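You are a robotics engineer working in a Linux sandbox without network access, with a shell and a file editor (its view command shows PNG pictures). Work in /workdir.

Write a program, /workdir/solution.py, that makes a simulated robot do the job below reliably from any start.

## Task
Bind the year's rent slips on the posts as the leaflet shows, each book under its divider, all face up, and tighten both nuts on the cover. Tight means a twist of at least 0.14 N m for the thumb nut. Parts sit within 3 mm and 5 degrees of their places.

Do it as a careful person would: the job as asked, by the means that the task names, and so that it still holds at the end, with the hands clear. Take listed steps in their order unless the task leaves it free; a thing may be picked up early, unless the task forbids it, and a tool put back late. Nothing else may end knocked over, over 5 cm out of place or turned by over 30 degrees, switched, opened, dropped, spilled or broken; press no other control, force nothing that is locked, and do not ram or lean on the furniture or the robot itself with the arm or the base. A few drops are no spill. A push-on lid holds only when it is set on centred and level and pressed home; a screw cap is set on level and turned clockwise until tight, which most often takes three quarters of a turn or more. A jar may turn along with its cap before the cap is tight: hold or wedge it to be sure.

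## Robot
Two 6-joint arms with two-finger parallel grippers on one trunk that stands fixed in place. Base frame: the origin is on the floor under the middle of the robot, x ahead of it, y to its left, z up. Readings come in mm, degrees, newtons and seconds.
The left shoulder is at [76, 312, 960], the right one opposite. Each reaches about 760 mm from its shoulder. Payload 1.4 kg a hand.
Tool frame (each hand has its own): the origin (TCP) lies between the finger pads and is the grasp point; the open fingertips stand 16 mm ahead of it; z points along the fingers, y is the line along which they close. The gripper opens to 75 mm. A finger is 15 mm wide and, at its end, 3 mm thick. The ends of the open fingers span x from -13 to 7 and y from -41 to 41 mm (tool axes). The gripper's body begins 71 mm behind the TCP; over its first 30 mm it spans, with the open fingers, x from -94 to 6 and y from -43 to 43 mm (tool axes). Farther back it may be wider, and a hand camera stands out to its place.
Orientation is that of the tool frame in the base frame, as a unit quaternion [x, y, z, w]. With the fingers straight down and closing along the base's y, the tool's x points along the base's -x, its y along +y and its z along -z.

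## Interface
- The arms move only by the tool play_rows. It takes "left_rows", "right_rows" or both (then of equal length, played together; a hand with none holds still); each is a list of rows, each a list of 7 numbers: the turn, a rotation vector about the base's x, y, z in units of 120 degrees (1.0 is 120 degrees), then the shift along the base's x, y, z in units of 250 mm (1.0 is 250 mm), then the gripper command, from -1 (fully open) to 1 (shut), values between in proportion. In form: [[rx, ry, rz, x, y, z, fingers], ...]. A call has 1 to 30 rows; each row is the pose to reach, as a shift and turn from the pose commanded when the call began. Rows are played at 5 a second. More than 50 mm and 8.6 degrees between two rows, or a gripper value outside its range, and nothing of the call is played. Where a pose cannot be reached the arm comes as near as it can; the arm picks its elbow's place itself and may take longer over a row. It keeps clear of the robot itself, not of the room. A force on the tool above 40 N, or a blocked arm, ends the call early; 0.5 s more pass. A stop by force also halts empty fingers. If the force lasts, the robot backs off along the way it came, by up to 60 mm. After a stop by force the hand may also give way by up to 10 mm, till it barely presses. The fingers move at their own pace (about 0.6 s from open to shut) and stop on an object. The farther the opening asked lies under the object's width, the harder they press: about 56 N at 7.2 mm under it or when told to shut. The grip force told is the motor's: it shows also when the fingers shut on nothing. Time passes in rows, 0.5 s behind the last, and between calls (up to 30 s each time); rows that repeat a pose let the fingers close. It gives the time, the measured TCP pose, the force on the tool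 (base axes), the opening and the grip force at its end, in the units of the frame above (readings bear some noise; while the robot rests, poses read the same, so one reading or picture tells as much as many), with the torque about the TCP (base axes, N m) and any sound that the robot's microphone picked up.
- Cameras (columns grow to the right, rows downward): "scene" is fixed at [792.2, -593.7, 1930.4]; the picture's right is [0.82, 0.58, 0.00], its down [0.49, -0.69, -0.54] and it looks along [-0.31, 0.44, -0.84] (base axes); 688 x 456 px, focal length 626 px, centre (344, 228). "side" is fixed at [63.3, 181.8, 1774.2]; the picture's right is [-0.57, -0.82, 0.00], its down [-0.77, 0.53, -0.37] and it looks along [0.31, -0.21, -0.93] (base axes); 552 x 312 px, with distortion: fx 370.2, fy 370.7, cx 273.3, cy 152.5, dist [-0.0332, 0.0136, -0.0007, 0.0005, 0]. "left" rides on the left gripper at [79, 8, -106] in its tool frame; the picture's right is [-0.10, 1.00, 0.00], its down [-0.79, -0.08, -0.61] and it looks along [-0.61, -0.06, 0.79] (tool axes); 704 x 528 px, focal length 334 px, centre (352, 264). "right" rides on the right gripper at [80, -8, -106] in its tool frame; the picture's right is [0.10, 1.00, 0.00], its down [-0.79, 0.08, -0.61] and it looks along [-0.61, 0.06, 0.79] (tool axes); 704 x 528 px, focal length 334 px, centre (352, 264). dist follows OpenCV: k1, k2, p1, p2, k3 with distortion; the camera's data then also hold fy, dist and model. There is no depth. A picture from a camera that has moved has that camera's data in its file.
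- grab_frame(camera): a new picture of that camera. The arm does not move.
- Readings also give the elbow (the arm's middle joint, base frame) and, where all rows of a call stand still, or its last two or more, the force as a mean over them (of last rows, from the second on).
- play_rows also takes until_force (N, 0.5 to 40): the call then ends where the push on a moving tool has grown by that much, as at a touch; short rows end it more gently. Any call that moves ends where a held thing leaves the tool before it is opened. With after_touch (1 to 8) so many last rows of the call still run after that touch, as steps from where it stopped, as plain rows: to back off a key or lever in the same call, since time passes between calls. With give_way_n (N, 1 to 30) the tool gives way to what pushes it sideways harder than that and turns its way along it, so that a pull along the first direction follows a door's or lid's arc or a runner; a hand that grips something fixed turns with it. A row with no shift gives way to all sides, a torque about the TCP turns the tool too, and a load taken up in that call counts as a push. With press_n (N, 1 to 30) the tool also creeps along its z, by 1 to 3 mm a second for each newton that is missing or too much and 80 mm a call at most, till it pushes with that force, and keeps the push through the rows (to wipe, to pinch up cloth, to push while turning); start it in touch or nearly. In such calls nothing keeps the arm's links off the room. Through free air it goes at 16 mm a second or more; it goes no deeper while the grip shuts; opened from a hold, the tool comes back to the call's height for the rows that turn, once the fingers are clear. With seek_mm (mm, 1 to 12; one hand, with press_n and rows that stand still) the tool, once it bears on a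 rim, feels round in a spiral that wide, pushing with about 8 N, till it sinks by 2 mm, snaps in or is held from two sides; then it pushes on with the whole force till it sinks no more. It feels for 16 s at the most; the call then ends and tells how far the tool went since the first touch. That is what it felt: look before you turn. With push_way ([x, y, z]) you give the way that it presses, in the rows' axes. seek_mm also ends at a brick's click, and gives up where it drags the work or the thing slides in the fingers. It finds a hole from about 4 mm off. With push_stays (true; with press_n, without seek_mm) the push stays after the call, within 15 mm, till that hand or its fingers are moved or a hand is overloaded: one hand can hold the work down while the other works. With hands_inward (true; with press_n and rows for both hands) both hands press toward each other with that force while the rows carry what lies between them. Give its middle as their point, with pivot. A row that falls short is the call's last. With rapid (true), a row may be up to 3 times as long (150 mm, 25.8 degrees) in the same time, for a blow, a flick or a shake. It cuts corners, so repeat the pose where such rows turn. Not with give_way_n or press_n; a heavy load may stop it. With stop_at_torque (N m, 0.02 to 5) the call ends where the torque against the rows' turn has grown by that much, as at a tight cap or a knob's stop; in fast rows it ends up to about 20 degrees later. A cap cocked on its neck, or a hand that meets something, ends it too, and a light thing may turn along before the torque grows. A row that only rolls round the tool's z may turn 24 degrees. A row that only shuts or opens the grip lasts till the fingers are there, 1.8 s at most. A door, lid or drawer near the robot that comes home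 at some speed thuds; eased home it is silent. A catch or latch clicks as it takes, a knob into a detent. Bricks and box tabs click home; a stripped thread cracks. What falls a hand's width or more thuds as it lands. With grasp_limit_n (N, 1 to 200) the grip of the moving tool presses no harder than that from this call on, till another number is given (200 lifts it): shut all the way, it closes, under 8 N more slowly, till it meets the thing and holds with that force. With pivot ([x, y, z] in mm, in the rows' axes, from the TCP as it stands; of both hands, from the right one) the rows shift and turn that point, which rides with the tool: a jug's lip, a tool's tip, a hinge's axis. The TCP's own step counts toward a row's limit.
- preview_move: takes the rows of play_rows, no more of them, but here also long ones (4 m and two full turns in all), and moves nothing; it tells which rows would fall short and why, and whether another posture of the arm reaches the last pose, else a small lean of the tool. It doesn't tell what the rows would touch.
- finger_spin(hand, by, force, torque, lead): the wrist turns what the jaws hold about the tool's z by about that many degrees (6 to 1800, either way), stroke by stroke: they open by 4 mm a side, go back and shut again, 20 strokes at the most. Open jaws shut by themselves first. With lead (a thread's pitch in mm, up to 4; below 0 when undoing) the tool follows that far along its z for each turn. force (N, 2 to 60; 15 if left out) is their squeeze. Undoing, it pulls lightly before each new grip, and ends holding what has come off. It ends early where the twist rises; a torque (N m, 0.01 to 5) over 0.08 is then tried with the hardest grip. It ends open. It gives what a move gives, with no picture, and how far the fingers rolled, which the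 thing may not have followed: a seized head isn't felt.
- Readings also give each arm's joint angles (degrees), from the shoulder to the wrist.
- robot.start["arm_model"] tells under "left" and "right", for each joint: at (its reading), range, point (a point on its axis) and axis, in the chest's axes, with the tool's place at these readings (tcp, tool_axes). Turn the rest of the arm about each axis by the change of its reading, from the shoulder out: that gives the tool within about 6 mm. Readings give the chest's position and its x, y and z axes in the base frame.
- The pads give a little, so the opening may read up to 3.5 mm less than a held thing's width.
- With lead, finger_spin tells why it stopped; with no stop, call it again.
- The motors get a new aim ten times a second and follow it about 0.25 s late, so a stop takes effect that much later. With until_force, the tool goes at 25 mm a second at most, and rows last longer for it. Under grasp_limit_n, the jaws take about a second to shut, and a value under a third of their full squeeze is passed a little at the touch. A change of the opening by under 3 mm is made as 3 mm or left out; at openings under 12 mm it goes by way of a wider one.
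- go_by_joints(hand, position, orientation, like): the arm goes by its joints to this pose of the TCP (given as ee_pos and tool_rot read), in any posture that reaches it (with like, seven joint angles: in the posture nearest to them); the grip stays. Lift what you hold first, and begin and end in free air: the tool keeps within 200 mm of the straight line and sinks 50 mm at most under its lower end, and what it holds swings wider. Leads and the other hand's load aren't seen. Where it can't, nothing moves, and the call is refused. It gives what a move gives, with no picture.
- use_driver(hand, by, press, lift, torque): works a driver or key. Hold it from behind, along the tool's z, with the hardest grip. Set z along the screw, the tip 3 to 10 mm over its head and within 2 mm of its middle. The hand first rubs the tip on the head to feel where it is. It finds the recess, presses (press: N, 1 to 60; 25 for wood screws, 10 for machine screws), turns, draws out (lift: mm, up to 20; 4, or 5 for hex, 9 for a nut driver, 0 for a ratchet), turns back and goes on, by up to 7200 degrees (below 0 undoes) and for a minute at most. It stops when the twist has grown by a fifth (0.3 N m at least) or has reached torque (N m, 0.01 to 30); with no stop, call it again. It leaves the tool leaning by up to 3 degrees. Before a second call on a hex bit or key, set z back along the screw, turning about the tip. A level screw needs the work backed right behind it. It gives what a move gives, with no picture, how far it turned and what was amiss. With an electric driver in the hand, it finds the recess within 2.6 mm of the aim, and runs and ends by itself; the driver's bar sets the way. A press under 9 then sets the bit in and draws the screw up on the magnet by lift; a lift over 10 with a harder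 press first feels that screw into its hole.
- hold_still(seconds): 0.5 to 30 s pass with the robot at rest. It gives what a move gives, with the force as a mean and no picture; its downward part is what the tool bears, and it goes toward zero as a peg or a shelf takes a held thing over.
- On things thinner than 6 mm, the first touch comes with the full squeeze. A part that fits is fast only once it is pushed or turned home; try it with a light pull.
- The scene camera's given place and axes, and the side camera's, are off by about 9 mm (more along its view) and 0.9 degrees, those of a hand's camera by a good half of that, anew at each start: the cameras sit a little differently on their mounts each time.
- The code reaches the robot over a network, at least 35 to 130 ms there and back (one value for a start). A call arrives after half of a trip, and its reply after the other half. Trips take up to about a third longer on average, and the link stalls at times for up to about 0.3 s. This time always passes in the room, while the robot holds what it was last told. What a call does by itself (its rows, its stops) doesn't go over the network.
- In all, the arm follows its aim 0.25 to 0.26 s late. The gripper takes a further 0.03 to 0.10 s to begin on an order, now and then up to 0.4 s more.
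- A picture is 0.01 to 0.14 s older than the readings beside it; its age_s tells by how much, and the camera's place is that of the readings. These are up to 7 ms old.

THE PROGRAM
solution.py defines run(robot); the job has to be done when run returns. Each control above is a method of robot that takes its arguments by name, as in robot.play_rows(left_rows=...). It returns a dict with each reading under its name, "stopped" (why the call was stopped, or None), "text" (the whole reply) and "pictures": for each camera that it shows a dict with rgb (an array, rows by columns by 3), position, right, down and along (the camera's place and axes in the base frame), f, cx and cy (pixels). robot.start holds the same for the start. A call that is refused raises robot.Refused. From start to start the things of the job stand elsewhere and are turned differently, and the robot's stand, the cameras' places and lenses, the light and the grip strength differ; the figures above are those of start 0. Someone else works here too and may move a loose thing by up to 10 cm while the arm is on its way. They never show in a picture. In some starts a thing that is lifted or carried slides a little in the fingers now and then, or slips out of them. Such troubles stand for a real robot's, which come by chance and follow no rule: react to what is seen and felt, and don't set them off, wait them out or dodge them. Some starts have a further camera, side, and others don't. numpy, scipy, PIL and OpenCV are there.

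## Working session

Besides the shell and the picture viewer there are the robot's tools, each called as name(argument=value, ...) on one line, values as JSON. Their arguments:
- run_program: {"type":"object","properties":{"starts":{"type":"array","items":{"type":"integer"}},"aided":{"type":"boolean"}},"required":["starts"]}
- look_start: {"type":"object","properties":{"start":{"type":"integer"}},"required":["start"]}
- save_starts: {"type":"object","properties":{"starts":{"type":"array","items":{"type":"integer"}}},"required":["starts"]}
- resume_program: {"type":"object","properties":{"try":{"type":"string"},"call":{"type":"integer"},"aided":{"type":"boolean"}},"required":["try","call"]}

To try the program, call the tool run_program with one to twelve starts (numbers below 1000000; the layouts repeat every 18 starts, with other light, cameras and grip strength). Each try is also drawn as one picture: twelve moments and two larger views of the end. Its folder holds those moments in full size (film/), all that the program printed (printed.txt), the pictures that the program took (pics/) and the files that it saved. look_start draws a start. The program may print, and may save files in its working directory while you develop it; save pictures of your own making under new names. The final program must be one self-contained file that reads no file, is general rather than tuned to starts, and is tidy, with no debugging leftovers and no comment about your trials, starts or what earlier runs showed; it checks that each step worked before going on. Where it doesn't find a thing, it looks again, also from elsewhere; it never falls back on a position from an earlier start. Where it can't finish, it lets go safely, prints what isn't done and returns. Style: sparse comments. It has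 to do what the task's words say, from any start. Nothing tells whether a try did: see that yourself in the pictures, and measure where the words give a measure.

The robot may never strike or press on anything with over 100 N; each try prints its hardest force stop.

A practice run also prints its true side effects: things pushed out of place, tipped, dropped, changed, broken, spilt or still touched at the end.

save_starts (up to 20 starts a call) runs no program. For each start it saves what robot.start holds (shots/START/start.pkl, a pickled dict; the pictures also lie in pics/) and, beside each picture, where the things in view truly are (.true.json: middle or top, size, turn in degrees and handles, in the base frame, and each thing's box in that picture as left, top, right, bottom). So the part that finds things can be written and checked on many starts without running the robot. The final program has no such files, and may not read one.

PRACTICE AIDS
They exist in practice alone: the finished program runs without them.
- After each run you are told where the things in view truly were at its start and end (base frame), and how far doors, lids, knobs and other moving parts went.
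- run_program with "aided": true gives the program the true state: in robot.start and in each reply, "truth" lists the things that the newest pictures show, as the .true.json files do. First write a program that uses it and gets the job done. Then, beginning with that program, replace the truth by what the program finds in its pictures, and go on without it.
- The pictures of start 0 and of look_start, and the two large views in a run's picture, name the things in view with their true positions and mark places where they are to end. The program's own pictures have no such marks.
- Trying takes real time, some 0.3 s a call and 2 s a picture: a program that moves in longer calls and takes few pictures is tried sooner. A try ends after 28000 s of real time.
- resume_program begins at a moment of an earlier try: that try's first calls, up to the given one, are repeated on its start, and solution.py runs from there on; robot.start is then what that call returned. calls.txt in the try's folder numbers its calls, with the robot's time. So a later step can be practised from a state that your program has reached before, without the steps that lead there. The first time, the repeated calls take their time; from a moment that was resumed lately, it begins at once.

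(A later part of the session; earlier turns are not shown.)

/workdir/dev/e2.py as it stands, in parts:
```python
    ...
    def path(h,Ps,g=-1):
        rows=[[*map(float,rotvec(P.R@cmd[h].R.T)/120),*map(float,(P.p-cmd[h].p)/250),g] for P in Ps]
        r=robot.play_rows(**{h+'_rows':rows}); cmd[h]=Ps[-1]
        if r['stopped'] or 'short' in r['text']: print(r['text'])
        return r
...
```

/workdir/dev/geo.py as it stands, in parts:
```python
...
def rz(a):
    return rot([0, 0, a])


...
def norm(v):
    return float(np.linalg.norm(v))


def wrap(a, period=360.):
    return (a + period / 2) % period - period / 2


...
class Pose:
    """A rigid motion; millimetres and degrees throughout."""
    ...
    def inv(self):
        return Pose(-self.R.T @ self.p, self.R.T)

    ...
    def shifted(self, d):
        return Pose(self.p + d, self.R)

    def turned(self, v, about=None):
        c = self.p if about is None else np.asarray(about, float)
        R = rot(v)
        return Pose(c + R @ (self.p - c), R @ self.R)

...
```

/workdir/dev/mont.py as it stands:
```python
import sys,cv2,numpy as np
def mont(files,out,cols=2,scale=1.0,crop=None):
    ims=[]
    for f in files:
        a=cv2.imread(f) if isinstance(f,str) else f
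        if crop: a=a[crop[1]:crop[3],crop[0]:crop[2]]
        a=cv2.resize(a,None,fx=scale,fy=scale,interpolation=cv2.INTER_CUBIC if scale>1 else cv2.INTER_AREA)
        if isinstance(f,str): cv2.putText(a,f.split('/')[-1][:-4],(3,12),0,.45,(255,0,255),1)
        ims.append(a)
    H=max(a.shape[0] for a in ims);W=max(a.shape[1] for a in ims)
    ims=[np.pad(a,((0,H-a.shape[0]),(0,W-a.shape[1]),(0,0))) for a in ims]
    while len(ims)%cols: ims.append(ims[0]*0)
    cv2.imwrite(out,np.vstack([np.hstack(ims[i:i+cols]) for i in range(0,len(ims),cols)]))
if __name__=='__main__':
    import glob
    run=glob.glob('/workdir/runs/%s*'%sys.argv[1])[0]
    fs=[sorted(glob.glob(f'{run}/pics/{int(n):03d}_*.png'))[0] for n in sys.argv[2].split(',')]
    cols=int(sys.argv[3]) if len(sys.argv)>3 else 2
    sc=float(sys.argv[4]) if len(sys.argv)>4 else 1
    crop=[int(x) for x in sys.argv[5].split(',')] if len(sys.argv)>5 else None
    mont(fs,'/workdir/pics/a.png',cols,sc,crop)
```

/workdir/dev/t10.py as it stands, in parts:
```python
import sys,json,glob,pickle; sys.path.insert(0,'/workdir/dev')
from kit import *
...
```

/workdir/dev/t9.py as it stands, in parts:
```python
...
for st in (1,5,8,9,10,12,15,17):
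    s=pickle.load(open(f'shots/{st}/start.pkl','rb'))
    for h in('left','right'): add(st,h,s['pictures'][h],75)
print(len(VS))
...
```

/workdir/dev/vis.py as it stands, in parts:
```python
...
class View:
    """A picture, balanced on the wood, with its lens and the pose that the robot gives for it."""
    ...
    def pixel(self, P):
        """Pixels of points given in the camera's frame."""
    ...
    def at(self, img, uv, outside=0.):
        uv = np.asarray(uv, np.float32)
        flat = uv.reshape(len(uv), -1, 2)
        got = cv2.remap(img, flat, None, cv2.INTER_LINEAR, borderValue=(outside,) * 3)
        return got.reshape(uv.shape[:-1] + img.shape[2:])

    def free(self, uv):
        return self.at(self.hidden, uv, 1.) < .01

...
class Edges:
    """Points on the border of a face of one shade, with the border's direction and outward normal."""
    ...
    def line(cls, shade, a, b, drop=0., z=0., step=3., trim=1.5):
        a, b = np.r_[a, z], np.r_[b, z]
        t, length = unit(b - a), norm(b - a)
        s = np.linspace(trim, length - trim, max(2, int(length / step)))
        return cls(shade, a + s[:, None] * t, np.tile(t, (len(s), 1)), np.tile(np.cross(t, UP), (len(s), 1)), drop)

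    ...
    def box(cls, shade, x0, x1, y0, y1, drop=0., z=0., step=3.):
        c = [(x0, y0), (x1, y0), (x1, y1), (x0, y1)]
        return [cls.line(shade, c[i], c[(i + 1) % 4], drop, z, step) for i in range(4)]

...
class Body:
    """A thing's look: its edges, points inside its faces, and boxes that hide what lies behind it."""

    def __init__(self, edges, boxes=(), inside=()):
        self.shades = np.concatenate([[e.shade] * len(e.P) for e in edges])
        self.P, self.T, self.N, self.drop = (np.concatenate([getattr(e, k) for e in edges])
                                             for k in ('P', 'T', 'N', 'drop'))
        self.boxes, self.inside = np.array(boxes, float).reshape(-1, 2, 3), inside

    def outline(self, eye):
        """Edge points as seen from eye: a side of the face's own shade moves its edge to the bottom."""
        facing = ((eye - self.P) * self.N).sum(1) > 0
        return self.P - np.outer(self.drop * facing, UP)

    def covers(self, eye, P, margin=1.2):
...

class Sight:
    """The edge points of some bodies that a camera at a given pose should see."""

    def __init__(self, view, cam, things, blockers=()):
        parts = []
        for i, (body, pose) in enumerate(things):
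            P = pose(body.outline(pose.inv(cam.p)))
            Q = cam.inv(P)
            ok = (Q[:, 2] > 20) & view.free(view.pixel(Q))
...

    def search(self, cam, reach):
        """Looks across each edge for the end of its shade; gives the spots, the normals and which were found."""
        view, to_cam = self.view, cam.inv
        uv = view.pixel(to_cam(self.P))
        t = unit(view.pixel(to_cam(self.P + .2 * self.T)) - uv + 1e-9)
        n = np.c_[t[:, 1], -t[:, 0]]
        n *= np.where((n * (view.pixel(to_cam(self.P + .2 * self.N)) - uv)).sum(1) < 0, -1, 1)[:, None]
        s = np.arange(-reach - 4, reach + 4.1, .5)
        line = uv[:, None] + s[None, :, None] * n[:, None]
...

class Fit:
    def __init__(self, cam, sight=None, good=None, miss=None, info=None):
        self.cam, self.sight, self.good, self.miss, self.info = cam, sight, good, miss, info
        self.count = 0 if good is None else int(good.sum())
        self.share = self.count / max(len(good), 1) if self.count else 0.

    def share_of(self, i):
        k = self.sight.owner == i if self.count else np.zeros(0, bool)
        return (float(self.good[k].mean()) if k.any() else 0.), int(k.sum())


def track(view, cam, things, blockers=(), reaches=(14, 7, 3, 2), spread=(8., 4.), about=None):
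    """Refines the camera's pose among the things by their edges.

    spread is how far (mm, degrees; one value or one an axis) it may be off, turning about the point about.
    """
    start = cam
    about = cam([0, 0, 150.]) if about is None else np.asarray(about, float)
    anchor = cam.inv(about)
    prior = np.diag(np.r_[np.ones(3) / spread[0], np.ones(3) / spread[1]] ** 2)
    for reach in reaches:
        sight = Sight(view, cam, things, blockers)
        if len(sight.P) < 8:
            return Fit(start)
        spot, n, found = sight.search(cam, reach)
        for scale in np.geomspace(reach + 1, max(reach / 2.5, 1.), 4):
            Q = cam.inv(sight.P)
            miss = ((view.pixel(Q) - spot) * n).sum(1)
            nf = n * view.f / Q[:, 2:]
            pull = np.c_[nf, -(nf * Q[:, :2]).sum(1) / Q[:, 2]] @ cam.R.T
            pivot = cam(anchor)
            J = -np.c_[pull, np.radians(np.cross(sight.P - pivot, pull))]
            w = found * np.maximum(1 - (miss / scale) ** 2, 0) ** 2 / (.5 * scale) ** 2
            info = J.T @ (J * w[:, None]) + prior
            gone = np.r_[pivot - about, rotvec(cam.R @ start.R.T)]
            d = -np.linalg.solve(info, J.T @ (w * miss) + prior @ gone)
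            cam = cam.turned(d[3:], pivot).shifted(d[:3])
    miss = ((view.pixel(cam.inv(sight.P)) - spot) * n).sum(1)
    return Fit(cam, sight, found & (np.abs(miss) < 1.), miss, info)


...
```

View /workdir/pics/a.png

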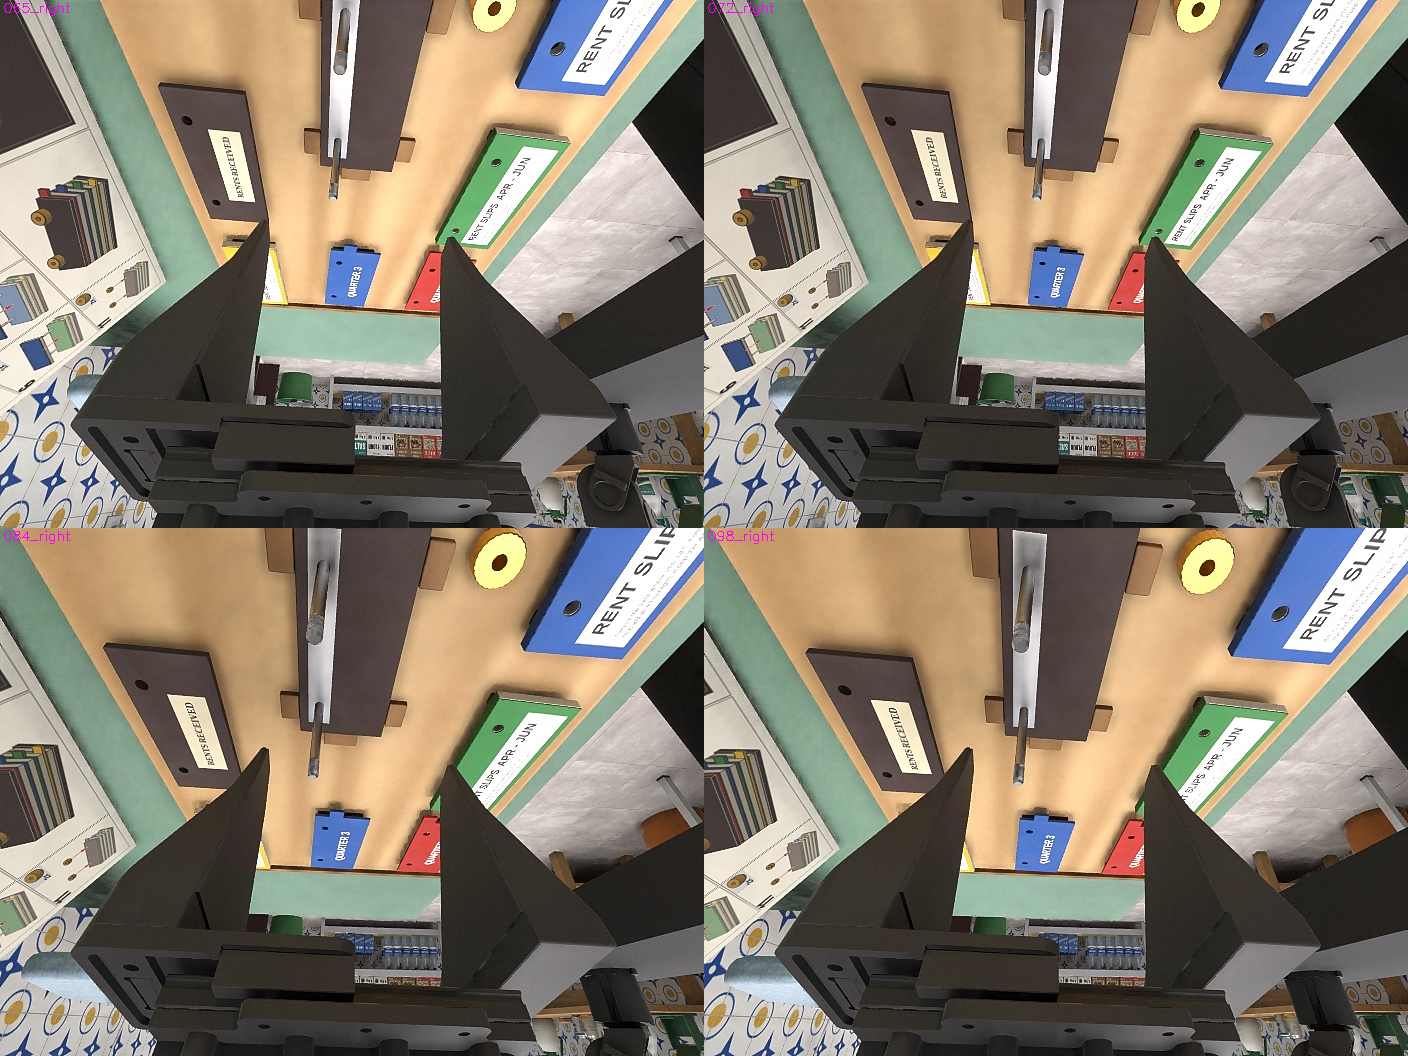

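```bash
cd /workdir; cp dev/vis.py dev/vis_old.py; python3 - <<'E'
s=open('dev/vis.py').read()
a=s.index('class Sight:'); b=s.index('    def search(self, cam, reach):'); c=s.index('class Fit:')
search=s[b:c]
new='''class Thing:
    def __init__(self, name, body, pose=None):
        self.name, self.body, self.pose = name, body, pose


class Sight:
    """The edge points of some bodies that a camera at a given pose should see."""

    def __init__(self, view, cam, bodies, poses, blockers=()):
        P = np.concatenate([pose(body.outline(pose.inv(cam.p))) for body, pose in zip(bodies, poses)])
        owner = np.concatenate([np.full(len(body.P), i) for i, body in enumerate(bodies)])
        Q = cam.inv(P)
        ok = (Q[:, 2] > 20) & view.free(view.pixel(Q))
        for i, (body, pose) in enumerate([*zip(bodies, poses), *((t.body, t.pose) for t in blockers)]):
            if len(body.boxes):
                ok[ok] = ~body.covers(pose.inv(cam.p), pose.inv(P[ok])) | (owner[ok] == i)
        self.T = np.concatenate([body.T @ pose.R.T for body, pose in zip(bodies, poses)])[ok]
        self.N = np.concatenate([body.N @ pose.R.T for body, pose in zip(bodies, poses)])[ok]
        self.shades = np.concatenate([body.shades for body in bodies])[ok]
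        self.view, self.P, self.owner = view, P[ok], owner[ok]

'''+search+'''class Fit:
    """Fits a camera and things to the edges in a picture.

    spread, and each row of give, tell how far the camera and that thing may be off along and about x, y, z.
    """

    def __init__(self, view, cam, things, give=0., spread=0., blockers=(), reaches=(14, 7, 3, 2)):
        lever = Pose([0, 0, 150.])
        first = [t.pose for t in things] + [cam @ lever]
        sigma = np.zeros((len(first), 6))
        sigma[:-1], sigma[-1] = give, spread
        x = np.zeros_like(sigma)
        poses, self.cam, self.doubt = first, cam, np.full(6, np.inf)
        self.good, self.owner, self.points = np.zeros(0, bool), np.zeros(0, int), np.zeros((0, 3))
        for reach in reaches:
            sight = Sight(view, self.cam, [t.body for t in things], poses[:-1], blockers)
            if len(sight.P) < 8:
                break
            spot, n, found = sight.search(self.cam, reach)
            own, rows = sight.owner, np.arange(len(spot))
            origin, turn = np.array([p.p for p in poses]), np.array([p.R for p in poses])
            local = np.einsum('nji,nj->ni', turn[own], sight.P - origin[own])
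            for scale in [*np.geomspace(reach + 1, max(reach / 2.5, 1.), 4), None]:
                origin, turn = np.array([p.p for p in poses]), np.array([p.R for p in poses])
                P = origin[own] + np.einsum('nij,nj->ni', turn[own], local)
                Q = self.cam.inv(P)
                miss = ((view.pixel(Q) - spot) * n).sum(1)
                if scale is None:
                    break
                nf = n * view.f / Q[:, 2:]
                pull = np.c_[nf, -(nf * Q[:, :2]).sum(1) / Q[:, 2]] @ self.cam.R.T
                J = np.zeros((len(P), *sigma.shape))
                J[rows, own] = np.c_[pull, np.radians(np.cross(P - origin[own], pull))]
                J[:, -1] = -np.c_[pull, np.radians(np.cross(P - origin[-1], pull))]
                J = (J * sigma).reshape(len(P), -1)
                w = found * np.maximum(1 - (miss / scale) ** 2, 0) ** 2 / (.5 * scale) ** 2
                cover = np.linalg.inv(J.T @ (J * w[:, None]) + np.eye(x.size))
                x -= (cover @ (J.T @ (w * miss) + x.ravel())).reshape(x.shape)
                poses = [p.turned(d[3:]).shifted(d[:3]) for p, d in zip(first, x * sigma)]
                self.cam = poses[-1] @ lever.inv
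            self.doubt = np.sqrt(np.diag(cover)[-6:]) * sigma[-1]
            self.good, self.owner, self.points = found & (np.abs(miss) < 1.), own, P
        self.things, self.poses = things, dict(zip(things, poses))
        self.count = int(self.good.sum())
        self.share = self.count / max(len(self.good), 1)

    def support(self, thing):
        """How many of a thing's edge points were found, and what share of those in sight that is."""
        hits = self.good[self.owner == self.things.index(thing)]
        return int(hits.sum()), hits.sum() / max(len(hits), 1)


def sweep(view, cam, things, span):
    """Pans and tilts the camera by up to span degrees to where the things' faces best match their shades."""
    grid = np.arange(-span, span + .1, .75)
    turns = np.array([(a, b, 0) for a in grid for b in grid])
    Rs = Rot.from_rotvec(turns, degrees=True).as_matrix()
    score = np.zeros(len(turns))
    for thing in things:
        for shade, P, weight in thing.body.inside:
            Q = cam.inv(thing.pose(P))
            Q = Q[Q[:, 2] > 20]
            if len(Q):
                uv = view.pixel(Q @ Rs)
                score += weight * ((view.at(view.mask(shade), uv) - .5) * view.free(uv)).sum(1)
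    return Pose(cam.p, cam.R @ Rs[(score - .02 * (turns ** 2).sum(1)).argmax()])
'''
open('dev/vis.py','w').write(s[:a]+new)
E
cat > dev/parts.py <<'E'
from vis import *

BOARD_Z, RAISE, BASE_THICK, POST_TOP = 745., 8., 6., 65.
HALF = np.array([27., 63.])
HOLES = np.array([[16., -40, 0], [16., 40, 0]])
THICK = {'book': 8., 'divider': 3., 'cover': 5.}
COLOURS = ('yellow', 'green', 'blue', 'red')
LABELS = {'book': (-22.3, 4.3, -56.3, 56.3), 'cover': (-19., 3., -35., 35.)}


def grid(x0, x1, y0, y1, step=8.):
    xs, ys = (np.linspace(a, b, max(2, int((b - a) / step) + 1)) for a, b in ((x0, x1), (y0, y1)))
    return np.array([(x, y, 0) for x in xs for y in ys])


def cutout(shade, x0, x1, y0, y1):
    return [Edges(shade, e.P, e.T, -e.N) for e in Edges.box(shade, x0, x1, y0, y1)]


class Plate(Thing):
    """A book, a divider or the cover; its frame lies in the middle of its top, the holes toward +x."""

    def __init__(self, kind, shade):
        self.kind, self.shade, self.thick = kind, shade, THICK[kind]
        x, y = HALF
        edges = Edges.box(shade, -x, x, -y, y, self.thick)
        if kind == 'book':
            for i in (0, 2, 3):
                edges[i].drop = 0 * edges[i].drop
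        if kind == 'divider':
            a, end = -x + x / 2 * COLOURS.index(shade), edges[0]
            beside = (end.P[:, 0] < a - 1.5) | (end.P[:, 0] > a + x / 2 + 1.5)
            edges[0] = Edges(shade, end.P[beside], end.T[beside], end.N[beside], self.thick)
            edges.append(Edges.line(shade, (a, -y - 10), (a + x / 2, -y - 10), self.thick))
            inside = grid(-24, 24, -60, 60, 12)
        else:
            inside = grid(8, 24, -60, 60)
        if kind == 'book':
            edges += cutout(shade, *LABELS[kind])
        body = Body(edges, [[(-x, -y, -self.thick), (x, y, 0)]], [(shade, inside, 1)])
        super().__init__(kind if kind == 'cover' else f'{shade} {kind}', body)


def binder_body():
    edges = Edges.box('dark', -29, 29, -65, 65, BASE_THICK) + cutout('dark', 8.7, 23, -55, 55)
    return Body(edges, [[(-29, -65, -BASE_THICK), (29, 65, 0)]], [('dark', grid(-24, 4, -60, 60, 12), 1)])


def board_body():
    return Body([Edges.line('wood', (160, -320), (160, 320), 15, step=6),
                 Edges.line('wood', (-160, 320), (-160, -320), 15, step=6)])


class Plan:
    """A picture laid flat on a level plane."""
    CORNER, STEP, SIZE = np.array([100., -650.]), 2., (375, 650)

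    def __init__(self, view, cam, z):
        i, j = np.indices(self.SIZE)
        Q = cam.inv(np.dstack([self.CORNER[0] + self.STEP * i, self.CORNER[1] + self.STEP * j, z + 0 * i]))
        self.view, self.z = view, z
        self.uv = np.where(Q[..., 2:] > 20, view.pixel(Q), -9.)

    def mask(self, shade):
        return self.view.at(self.view.mask(shade) * (1 - self.view.hidden), self.uv) > .5

    def oblongs(self, shade, width, length, slack=.22):
        """Poses of the blobs of a shade that have about this size; x points away from the robot."""
        m = cv2.morphologyEx(self.mask(shade).astype(np.uint8), cv2.MORPH_CLOSE, np.ones((3, 3)))
        for contour in cv2.findContours(m, cv2.RETR_LIST, cv2.CHAIN_APPROX_SIMPLE)[0]:
            centre, size, turn = cv2.minAreaRect(contour[..., ::-1].astype(np.float32))
            ratio = (np.sort(size) + 1) * self.STEP / (width, length)
            if np.abs(ratio - 1).max() < slack:
                yaw = wrap(turn + 90 * (size[0] > size[1]), 180)
                yield Pose([*(self.CORNER + self.STEP * np.array(centre)), self.z], rz(yaw))
E
cat > dev/kit.py <<'E'
from parts import *
import json,pickle,glob
np.set_printoptions(precision=2,suppress=True,linewidth=200,sign=' ')
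def load(f):
    p=json.load(open(f[:-4]+'.json'));p['rgb']=cv2.imread(f)[...,::-1];return p
def draw(view,fit,scale=1):
    im=np.clip(view.img,0,255).astype('u1')[...,::-1].copy()
    im[view.hidden>0]=im[view.hidden>0]//2+np.array([60,0,0],'u1')
    im=cv2.resize(im,None,fx=scale,fy=scale,interpolation=cv2.INTER_CUBIC)
    for f in (fit if isinstance(fit,list) else [fit]):
      if f is not None and len(f.points):
        for (u,v),g in zip((view.pixel(f.cam.inv(f.points))+.5)*scale-.5,f.good): cv2.circle(im,(int(u*8),int(v*8)),8,(255,255,0) if g else (255,0,255),-1,cv2.LINE_AA,3)
    return im
def truth(st):
    out={}
    for t in json.load(open(f'/workdir/shots/{st}/pics/000_scene.true.json'))['things']:
        n=t['name'].replace('slip ','').replace('binder ','');R=rz(t['yaw']+90);c=np.array([*t['centre'][:2],t['foot_top_z'][1]])
        if 'nut' in n: out.setdefault('nuts',[]).append(t)
        else: out[n]=Pose(c+R@[0,5*('divider' in n),0],R)
    if 'cover' in out: out['binder']=Pose(out['cover'].p-[104,70,7])
    return out
E
cat > dev/t11.py <<'E'
import sys; sys.path.insert(0,'/workdir/dev')
from kit import *
from mont import mont
ims=[]
for st in [0,1,3,5,8,9,14,17,20,23,30,33]:
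    s=pickle.load(open(f'shots/{st}/start.pkl','rb')); v=View(s['pictures']['scene']); P=Plan(v,v.given,757)
    im=np.clip(v.at(v.img,P.uv),0,255).astype('u1')[...,::-1].copy()
    for sh in (*COLOURS,'dark'):
        for p in P.oblongs(sh,56,130):
            q=((p(np.array([(-27,-63,0),(27,-63,0),(27,63,0),(-27,63,0)]))[:,:2]-P.CORNER)/P.STEP)[:,::-1]
            cv2.polylines(im,[q.round().astype('i4')],True,(255,0,255),1)
    im=im[::-1,::-1][40:345,100:600].copy();cv2.putText(im,str(st),(3,14),0,.6,(0,0,255),2);ims.append(im)
mont(ims,'pics/a.png',3)
E
python3 dev/t11.py
```

```text
(no output)
```

View /workdir/pics/a.png

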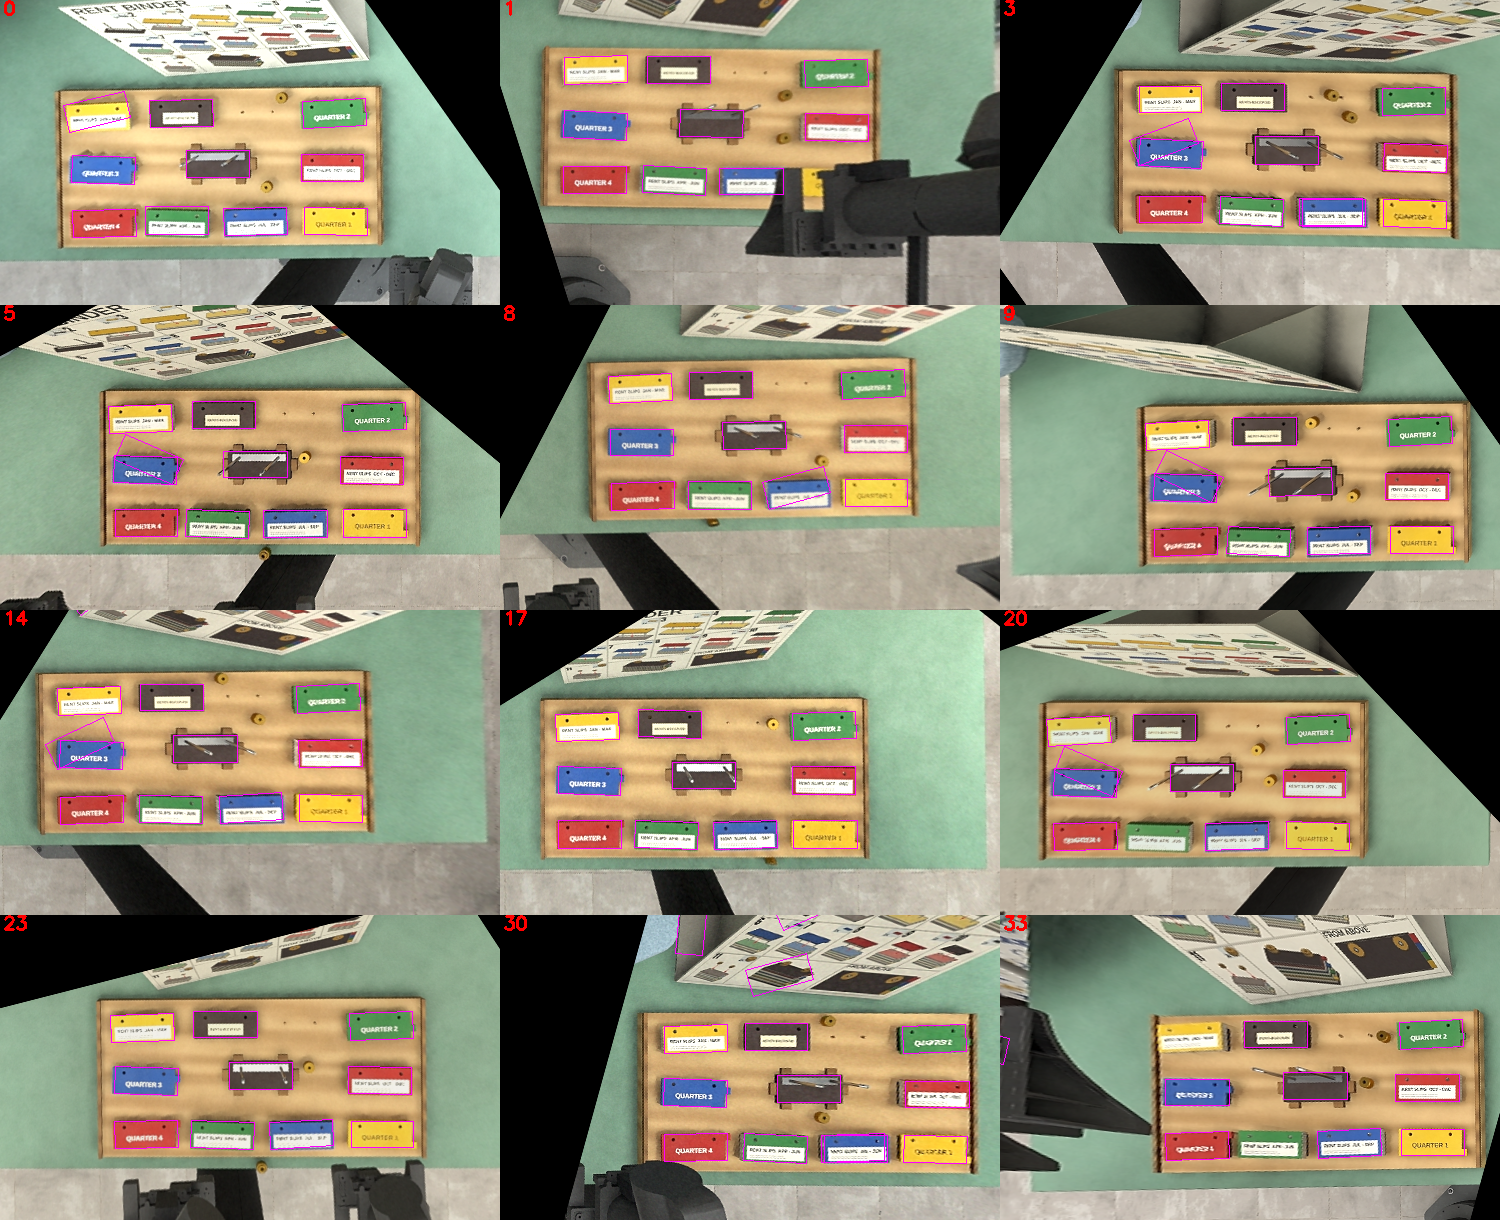

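```bash
cd /workdir; cat > dev/parts.py <<'E'
from vis import *

BOARD_Z, RAISE, BASE_THICK, POST_TOP = 745., 8., 6., 65.
HALF = np.array([27., 63.])
HOLES = np.array([[16., -40, 0], [16., 40, 0]])
THICK = {'book': 8., 'divider': 3., 'cover': 5.}
COLOURS = ('yellow', 'green', 'blue', 'red')
LABELS = {'book': (-22.3, 4.3, -56.3, 56.3), 'cover': (-19., 3., -35., 35.)}


def grid(x0, x1, y0, y1, step=6.):
    xs, ys = (np.linspace(a, b, max(2, int((b - a) / step) + 1)) for a, b in ((x0, x1), (y0, y1)))
    return np.array([(x, y, 0) for x in xs for y in ys])


def fence(x, y):
    return np.concatenate([e.P for e in Edges.box(None, -x, x, -y, y, step=8.)])


def cutout(shade, x0, x1, y0, y1):
    return [Edges(shade, e.P, e.T, -e.N) for e in Edges.box(shade, x0, x1, y0, y1)]


class Plate(Thing):
    """A book, a divider or the cover; its frame lies in the middle of its top, the holes toward +x."""

    def __init__(self, kind, shade):
        self.kind, self.shade, self.thick = kind, shade, THICK[kind]
        x, y = HALF
        edges = Edges.box(shade, -x, x, -y, y, self.thick)
        face = grid(3 - x, x - 3, 3 - y, y - 3)
        looks = [('wood', fence(x + 12, y + 16), .25), (shade, fence(x + 6, y + 6), -.15)]
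        if kind == 'divider':
            a, end = -x + x / 2 * COLOURS.index(shade), edges[0]
            beside = (end.P[:, 0] < a - 1.5) | (end.P[:, 0] > a + x / 2 + 1.5)
            edges[0] = Edges(shade, end.P[beside], end.T[beside], end.N[beside], self.thick)
            edges.append(Edges.line(shade, (a, -y - 10), (a + x / 2, -y - 10), self.thick))
            looks += [(shade, face, .85), ('paper', face, -.3), (shade, grid(a + 4, a + 10, -y - 7, -y - 3), .05)]
        else:
            x0, x1, y0, y1 = LABELS[kind]
            label = grid(x0 + 2, x1 - 2, y0 + 2, y1 - 2)
            rest = face[(face[:, 0] > x1 + 2) | (np.abs(face[:, 1]) > y1 + 4)]
            looks += [(shade, rest, .55), ('paper', label, .35), (shade, label, -.2)]
            edges += cutout(shade, *LABELS[kind])
        if kind == 'book':
            for i in (0, 2, 3):
                edges[i].drop = 0 * edges[i].drop
        body = Body(edges, [[(-x, -y, -self.thick), (x, y, 0)]], looks)
        super().__init__(kind if kind == 'cover' else f'{shade} {kind}', body)


def binder_body():
    edges = Edges.box('dark', -29, 29, -65, 65, BASE_THICK) + cutout('dark', 8.7, 23, -55, 55)
    looks = [('dark', grid(-26, 5, -62, 62), .65), ('paper', grid(-20, 0, -30, 30), -.5),
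             ('wood', fence(50, 86), .25), ('wood', grid(-26, 26, -62, 62), -.4), ('wood', fence(35, 71), .1)]
    return Body(edges, [[(-29, -65, -BASE_THICK), (29, 65, 0)]], looks)


def board_body():
    return Body([Edges.line('wood', (160, -320), (160, 320), 15, step=6),
                 Edges.line('wood', (-160, 320), (-160, -320), 15, step=6)])


class Plan:
    """A picture laid flat on a level plane."""
    CORNER, STEP, SIZE = np.array([120., -620.]), 3., (230, 400)

    def __init__(self, view, cam, z):
        i, j = np.indices(self.SIZE)
        Q = cam.inv(np.dstack([self.CORNER[0] + self.STEP * i, self.CORNER[1] + self.STEP * j, z + 0 * i]))
        self.view, self.z = view, z
        self.uv = np.where(Q[..., 2:] > 20, view.pixel(Q), -9.)

    def mask(self, shade):
        return self.view.at(self.view.mask(shade) * (1 - self.view.hidden), self.uv)

    def best(self, body, yaws):
        """The pose at which a body's looks match best, and how well (about 1 at best)."""
        masks = {shade: self.mask(shade) for shade, _, _ in body.looks}
        top, half = (-np.inf, None), 36
        for yaw in yaws:
            kernels = {shade: np.zeros((2 * half + 1,) * 2, np.float32) for shade in masks}
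            for shade, P, weight in body.looks:
                i, j, _ = (P @ rz(yaw).T / self.STEP + half).round().astype(int).T
                np.add.at(kernels[shade], (i, j), weight / len(P))
            score = sum(cv2.filter2D(masks[s], -1, kernels[s], borderType=cv2.BORDER_CONSTANT) for s in masks)
            score = cv2.GaussianBlur(score, (0, 0), .8)
            if score.max() > top[0]:
                spot = self.CORNER + self.STEP * np.array(np.unravel_index(score.argmax(), score.shape))
                top = float(score.max()), Pose([*spot, self.z], rz(yaw))
        return top
E
sed -i 's/inside=()/looks=()/; s/self.boxes, self.inside = np.array(boxes, float).reshape(-1, 2, 3), inside/self.boxes, self.looks = np.array(boxes, float).reshape(-1, 2, 3), looks/; s/thing.body.inside/thing.body.looks/; s/(view.at(view.mask(shade), uv) - .5) \* view.free(uv)).sum(1)/(view.at(view.mask(shade), uv) - .5) * view.free(uv)).sum(1) \/ len(P)/; s/score - .02 \* (turns/score - .0003 * (turns/' dev/vis.py
cat > dev/t11.py <<'E'
import sys; sys.path.insert(0,'/workdir/dev')
from kit import *
things=[Plate(k,c) for c in COLOURS for k in('book','divider')]+[Plate('cover','dark'),Thing('binder',binder_body())]
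for st in [*range(36),41,44]:
    s=pickle.load(open(f'shots/{st}/start.pkl','rb')); v=View(s['pictures']['scene']); P=Plan(v,v.given,757);T=truth(st);t0=time.time()
    R=[P.best(t.body,range(-8,9,4)) for t in things]
    E=np.array([(p.p-T[t.name].p)[:2] if t.name in T else [np.nan]*2 for t,(sc,p) in zip(things,R)]);m=np.nanmedian(E,0)
    print(st,m.round(),' '.join('%.2f%s'%(sc,'' if norm(e-m)<12 else '!%.0f'%norm(e-m)) for (sc,p),e in zip(R,E)),round(time.time()-t0,1))
E
python3 dev/t11.py
```

```text
0 [  1. -23.] 1.04 1.12 1.04 0.94 1.04 0.96 1.06 0.96 1.04 0.83 0.8
1 [-12. -19.] 1.04 0.52!522 1.06 0.89 0.91 0.96 1.05 0.99 1.02 0.91 0.8
2 [ -6. -18.] 1.01 1.09 1.04 0.94 1.03 0.98 1.03!13 1.02 1.05 0.83 0.8
3 [-20. -20.] 1.01 1.08!13 1.04 0.94 1.05!12 0.99 1.03!20 1.02 1.06 0.88 0.8
4 [ 10.  19.] 1.05 0.81 1.06 0.94 1.08 0.94 1.04 0.99 1.03 0.92 0.8
5 [ 9. -6.] 0.98 1.08 0.95 0.96 0.95 0.93 1.01 0.96 1.00 0.81 0.8
6 [  7.  11.] 1.02 1.11 1.02 0.97 1.03 0.96 1.02 1.01 1.03 0.84 0.8
7 [-3.  3.] 1.03 1.08 1.05 0.93 1.03 1.00 1.03 1.02 1.05 0.88 0.8
8 [18. -6.] 1.05 1.11 1.06 0.90 1.04 0.94 1.04 1.01 1.04 0.83 0.8
9 [-26.   8.] 1.01 1.10 0.97 0.98 0.98 0.94 1.03 0.95 1.05 0.82 0.8
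10 [ 10.  14.] 1.03!14 1.12 1.07 0.95 1.09 0.93 1.04 0.98 1.06 0.88!12 0.8
11 [ 12. -13.] 1.06 1.09 1.05 0.90 1.06 0.94 1.03 0.81 1.05 0.84 0.8
12 [-10.  20.] 0.90 1.12 1.01 0.96 1.03 0.53!328 1.01 0.97 0.96 0.91 0.8
13 [-14.   3.] 1.04 0.80 1.02 0.46!370 0.76 0.95 0.67!482 0.99 0.99 0.81 0.8
14 [ 1. -4.] 1.05 1.10 1.05 0.91 1.07 0.97 1.07!13 1.00 1.06 0.84 0.8
15 [ 5. -7.] 0.98 1.11 0.98 0.96 1.02 0.89 1.02 0.54!478 0.99 0.84 0.8
16 [ 3.  3.] 1.02 1.11 1.03 0.93 1.03 0.91 1.04 0.97 1.03 0.80 0.9
17 [-1. -1.] 1.03 1.11 1.02 0.94 1.03 0.96 1.05 1.00 1.04 0.85 0.9
18 [-16.  -7.] 0.65 1.11 0.92 0.95 1.01 0.49!329 1.02 0.84 0.91 0.80 0.9
19 [ 11.   8.] 1.04 1.12 1.05 0.89 1.06 0.96 1.04 0.98 1.02 0.87 0.8
20 [-8. 13.] 1.03 1.09 0.98 0.94 0.98 0.90 1.03 0.95 1.01 0.76 0.8
21 [-5. -1.] 0.81 1.10 1.00 0.85 1.05 0.46!321 1.02 0.47!475 0.97 0.89 0.8
22 [ 3.  1.] 0.99 1.10 0.98 0.97 1.00 0.94 1.04 0.97 1.03 0.82 0.9
23 [  8. -15.] 1.04 1.12 1.03 0.93 1.04 0.93 1.07 0.98 1.04 0.82 0.8
24 [  0.  26.] 1.05 1.06 1.03 0.87!16 1.02 0.94 1.00 0.97 1.00 0.76!12 0.8
25 [-3.  0.] 1.01 1.06 0.94 0.97 0.96 0.92 1.04 0.93 1.02 0.80 0.8
26 [-10.   8.] 1.06 1.12 1.06 0.92 1.06 0.93 1.06 0.98 1.05 0.84 0.8
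27 [12. -4.] 1.03 1.10 1.01 0.91 1.00 0.92 1.05 0.98 1.04 0.79 0.8
28 [ 1.  1.] 1.03 1.12 1.05 0.89 1.07 0.96 1.03 0.50!474 1.02 0.88 0.8
29 [ 13.  10.] 1.01 1.09 1.03 0.91 1.04 0.98 1.00 0.95 1.02 0.86 0.8
30 [-18. -17.] 1.01 1.08 1.05 0.92 1.05 0.98 1.00 0.97 1.04 0.87 0.9
31 [ 3.  9.] 1.05 1.11 1.05 0.90 1.08 0.95 1.04 1.00 1.05 0.86 0.9
32 [  7.  27.] 0.97!13 0.52!505 0.97 0.85!17 0.94 0.94 0.76!31 0.97 0.88 0.83!12 0.8
33 [-10. -13.] 0.96 1.11 1.00 0.96 1.02 0.95 1.02 0.97 0.96 0.90 0.8
34 [-12. -20.] 0.58!512 1.10 0.95 0.93 0.97 0.51!325 0.95 0.94 0.88 0.87 0.8
35 [ 15.  33.] 0.57!380 1.12 1.02 0.89 1.07 0.45!324 1.04 0.59 0.88 0.85 0.8
41 [ 31.   4.] 1.02 1.11 1.03 0.93 1.07 0.80 1.05 0.63 1.03 0.88 0.9
44 [-4.  6.] 1.02 1.11 1.04 0.93 1.05 0.92 1.04 0.98 1.03 0.83 0.9
```

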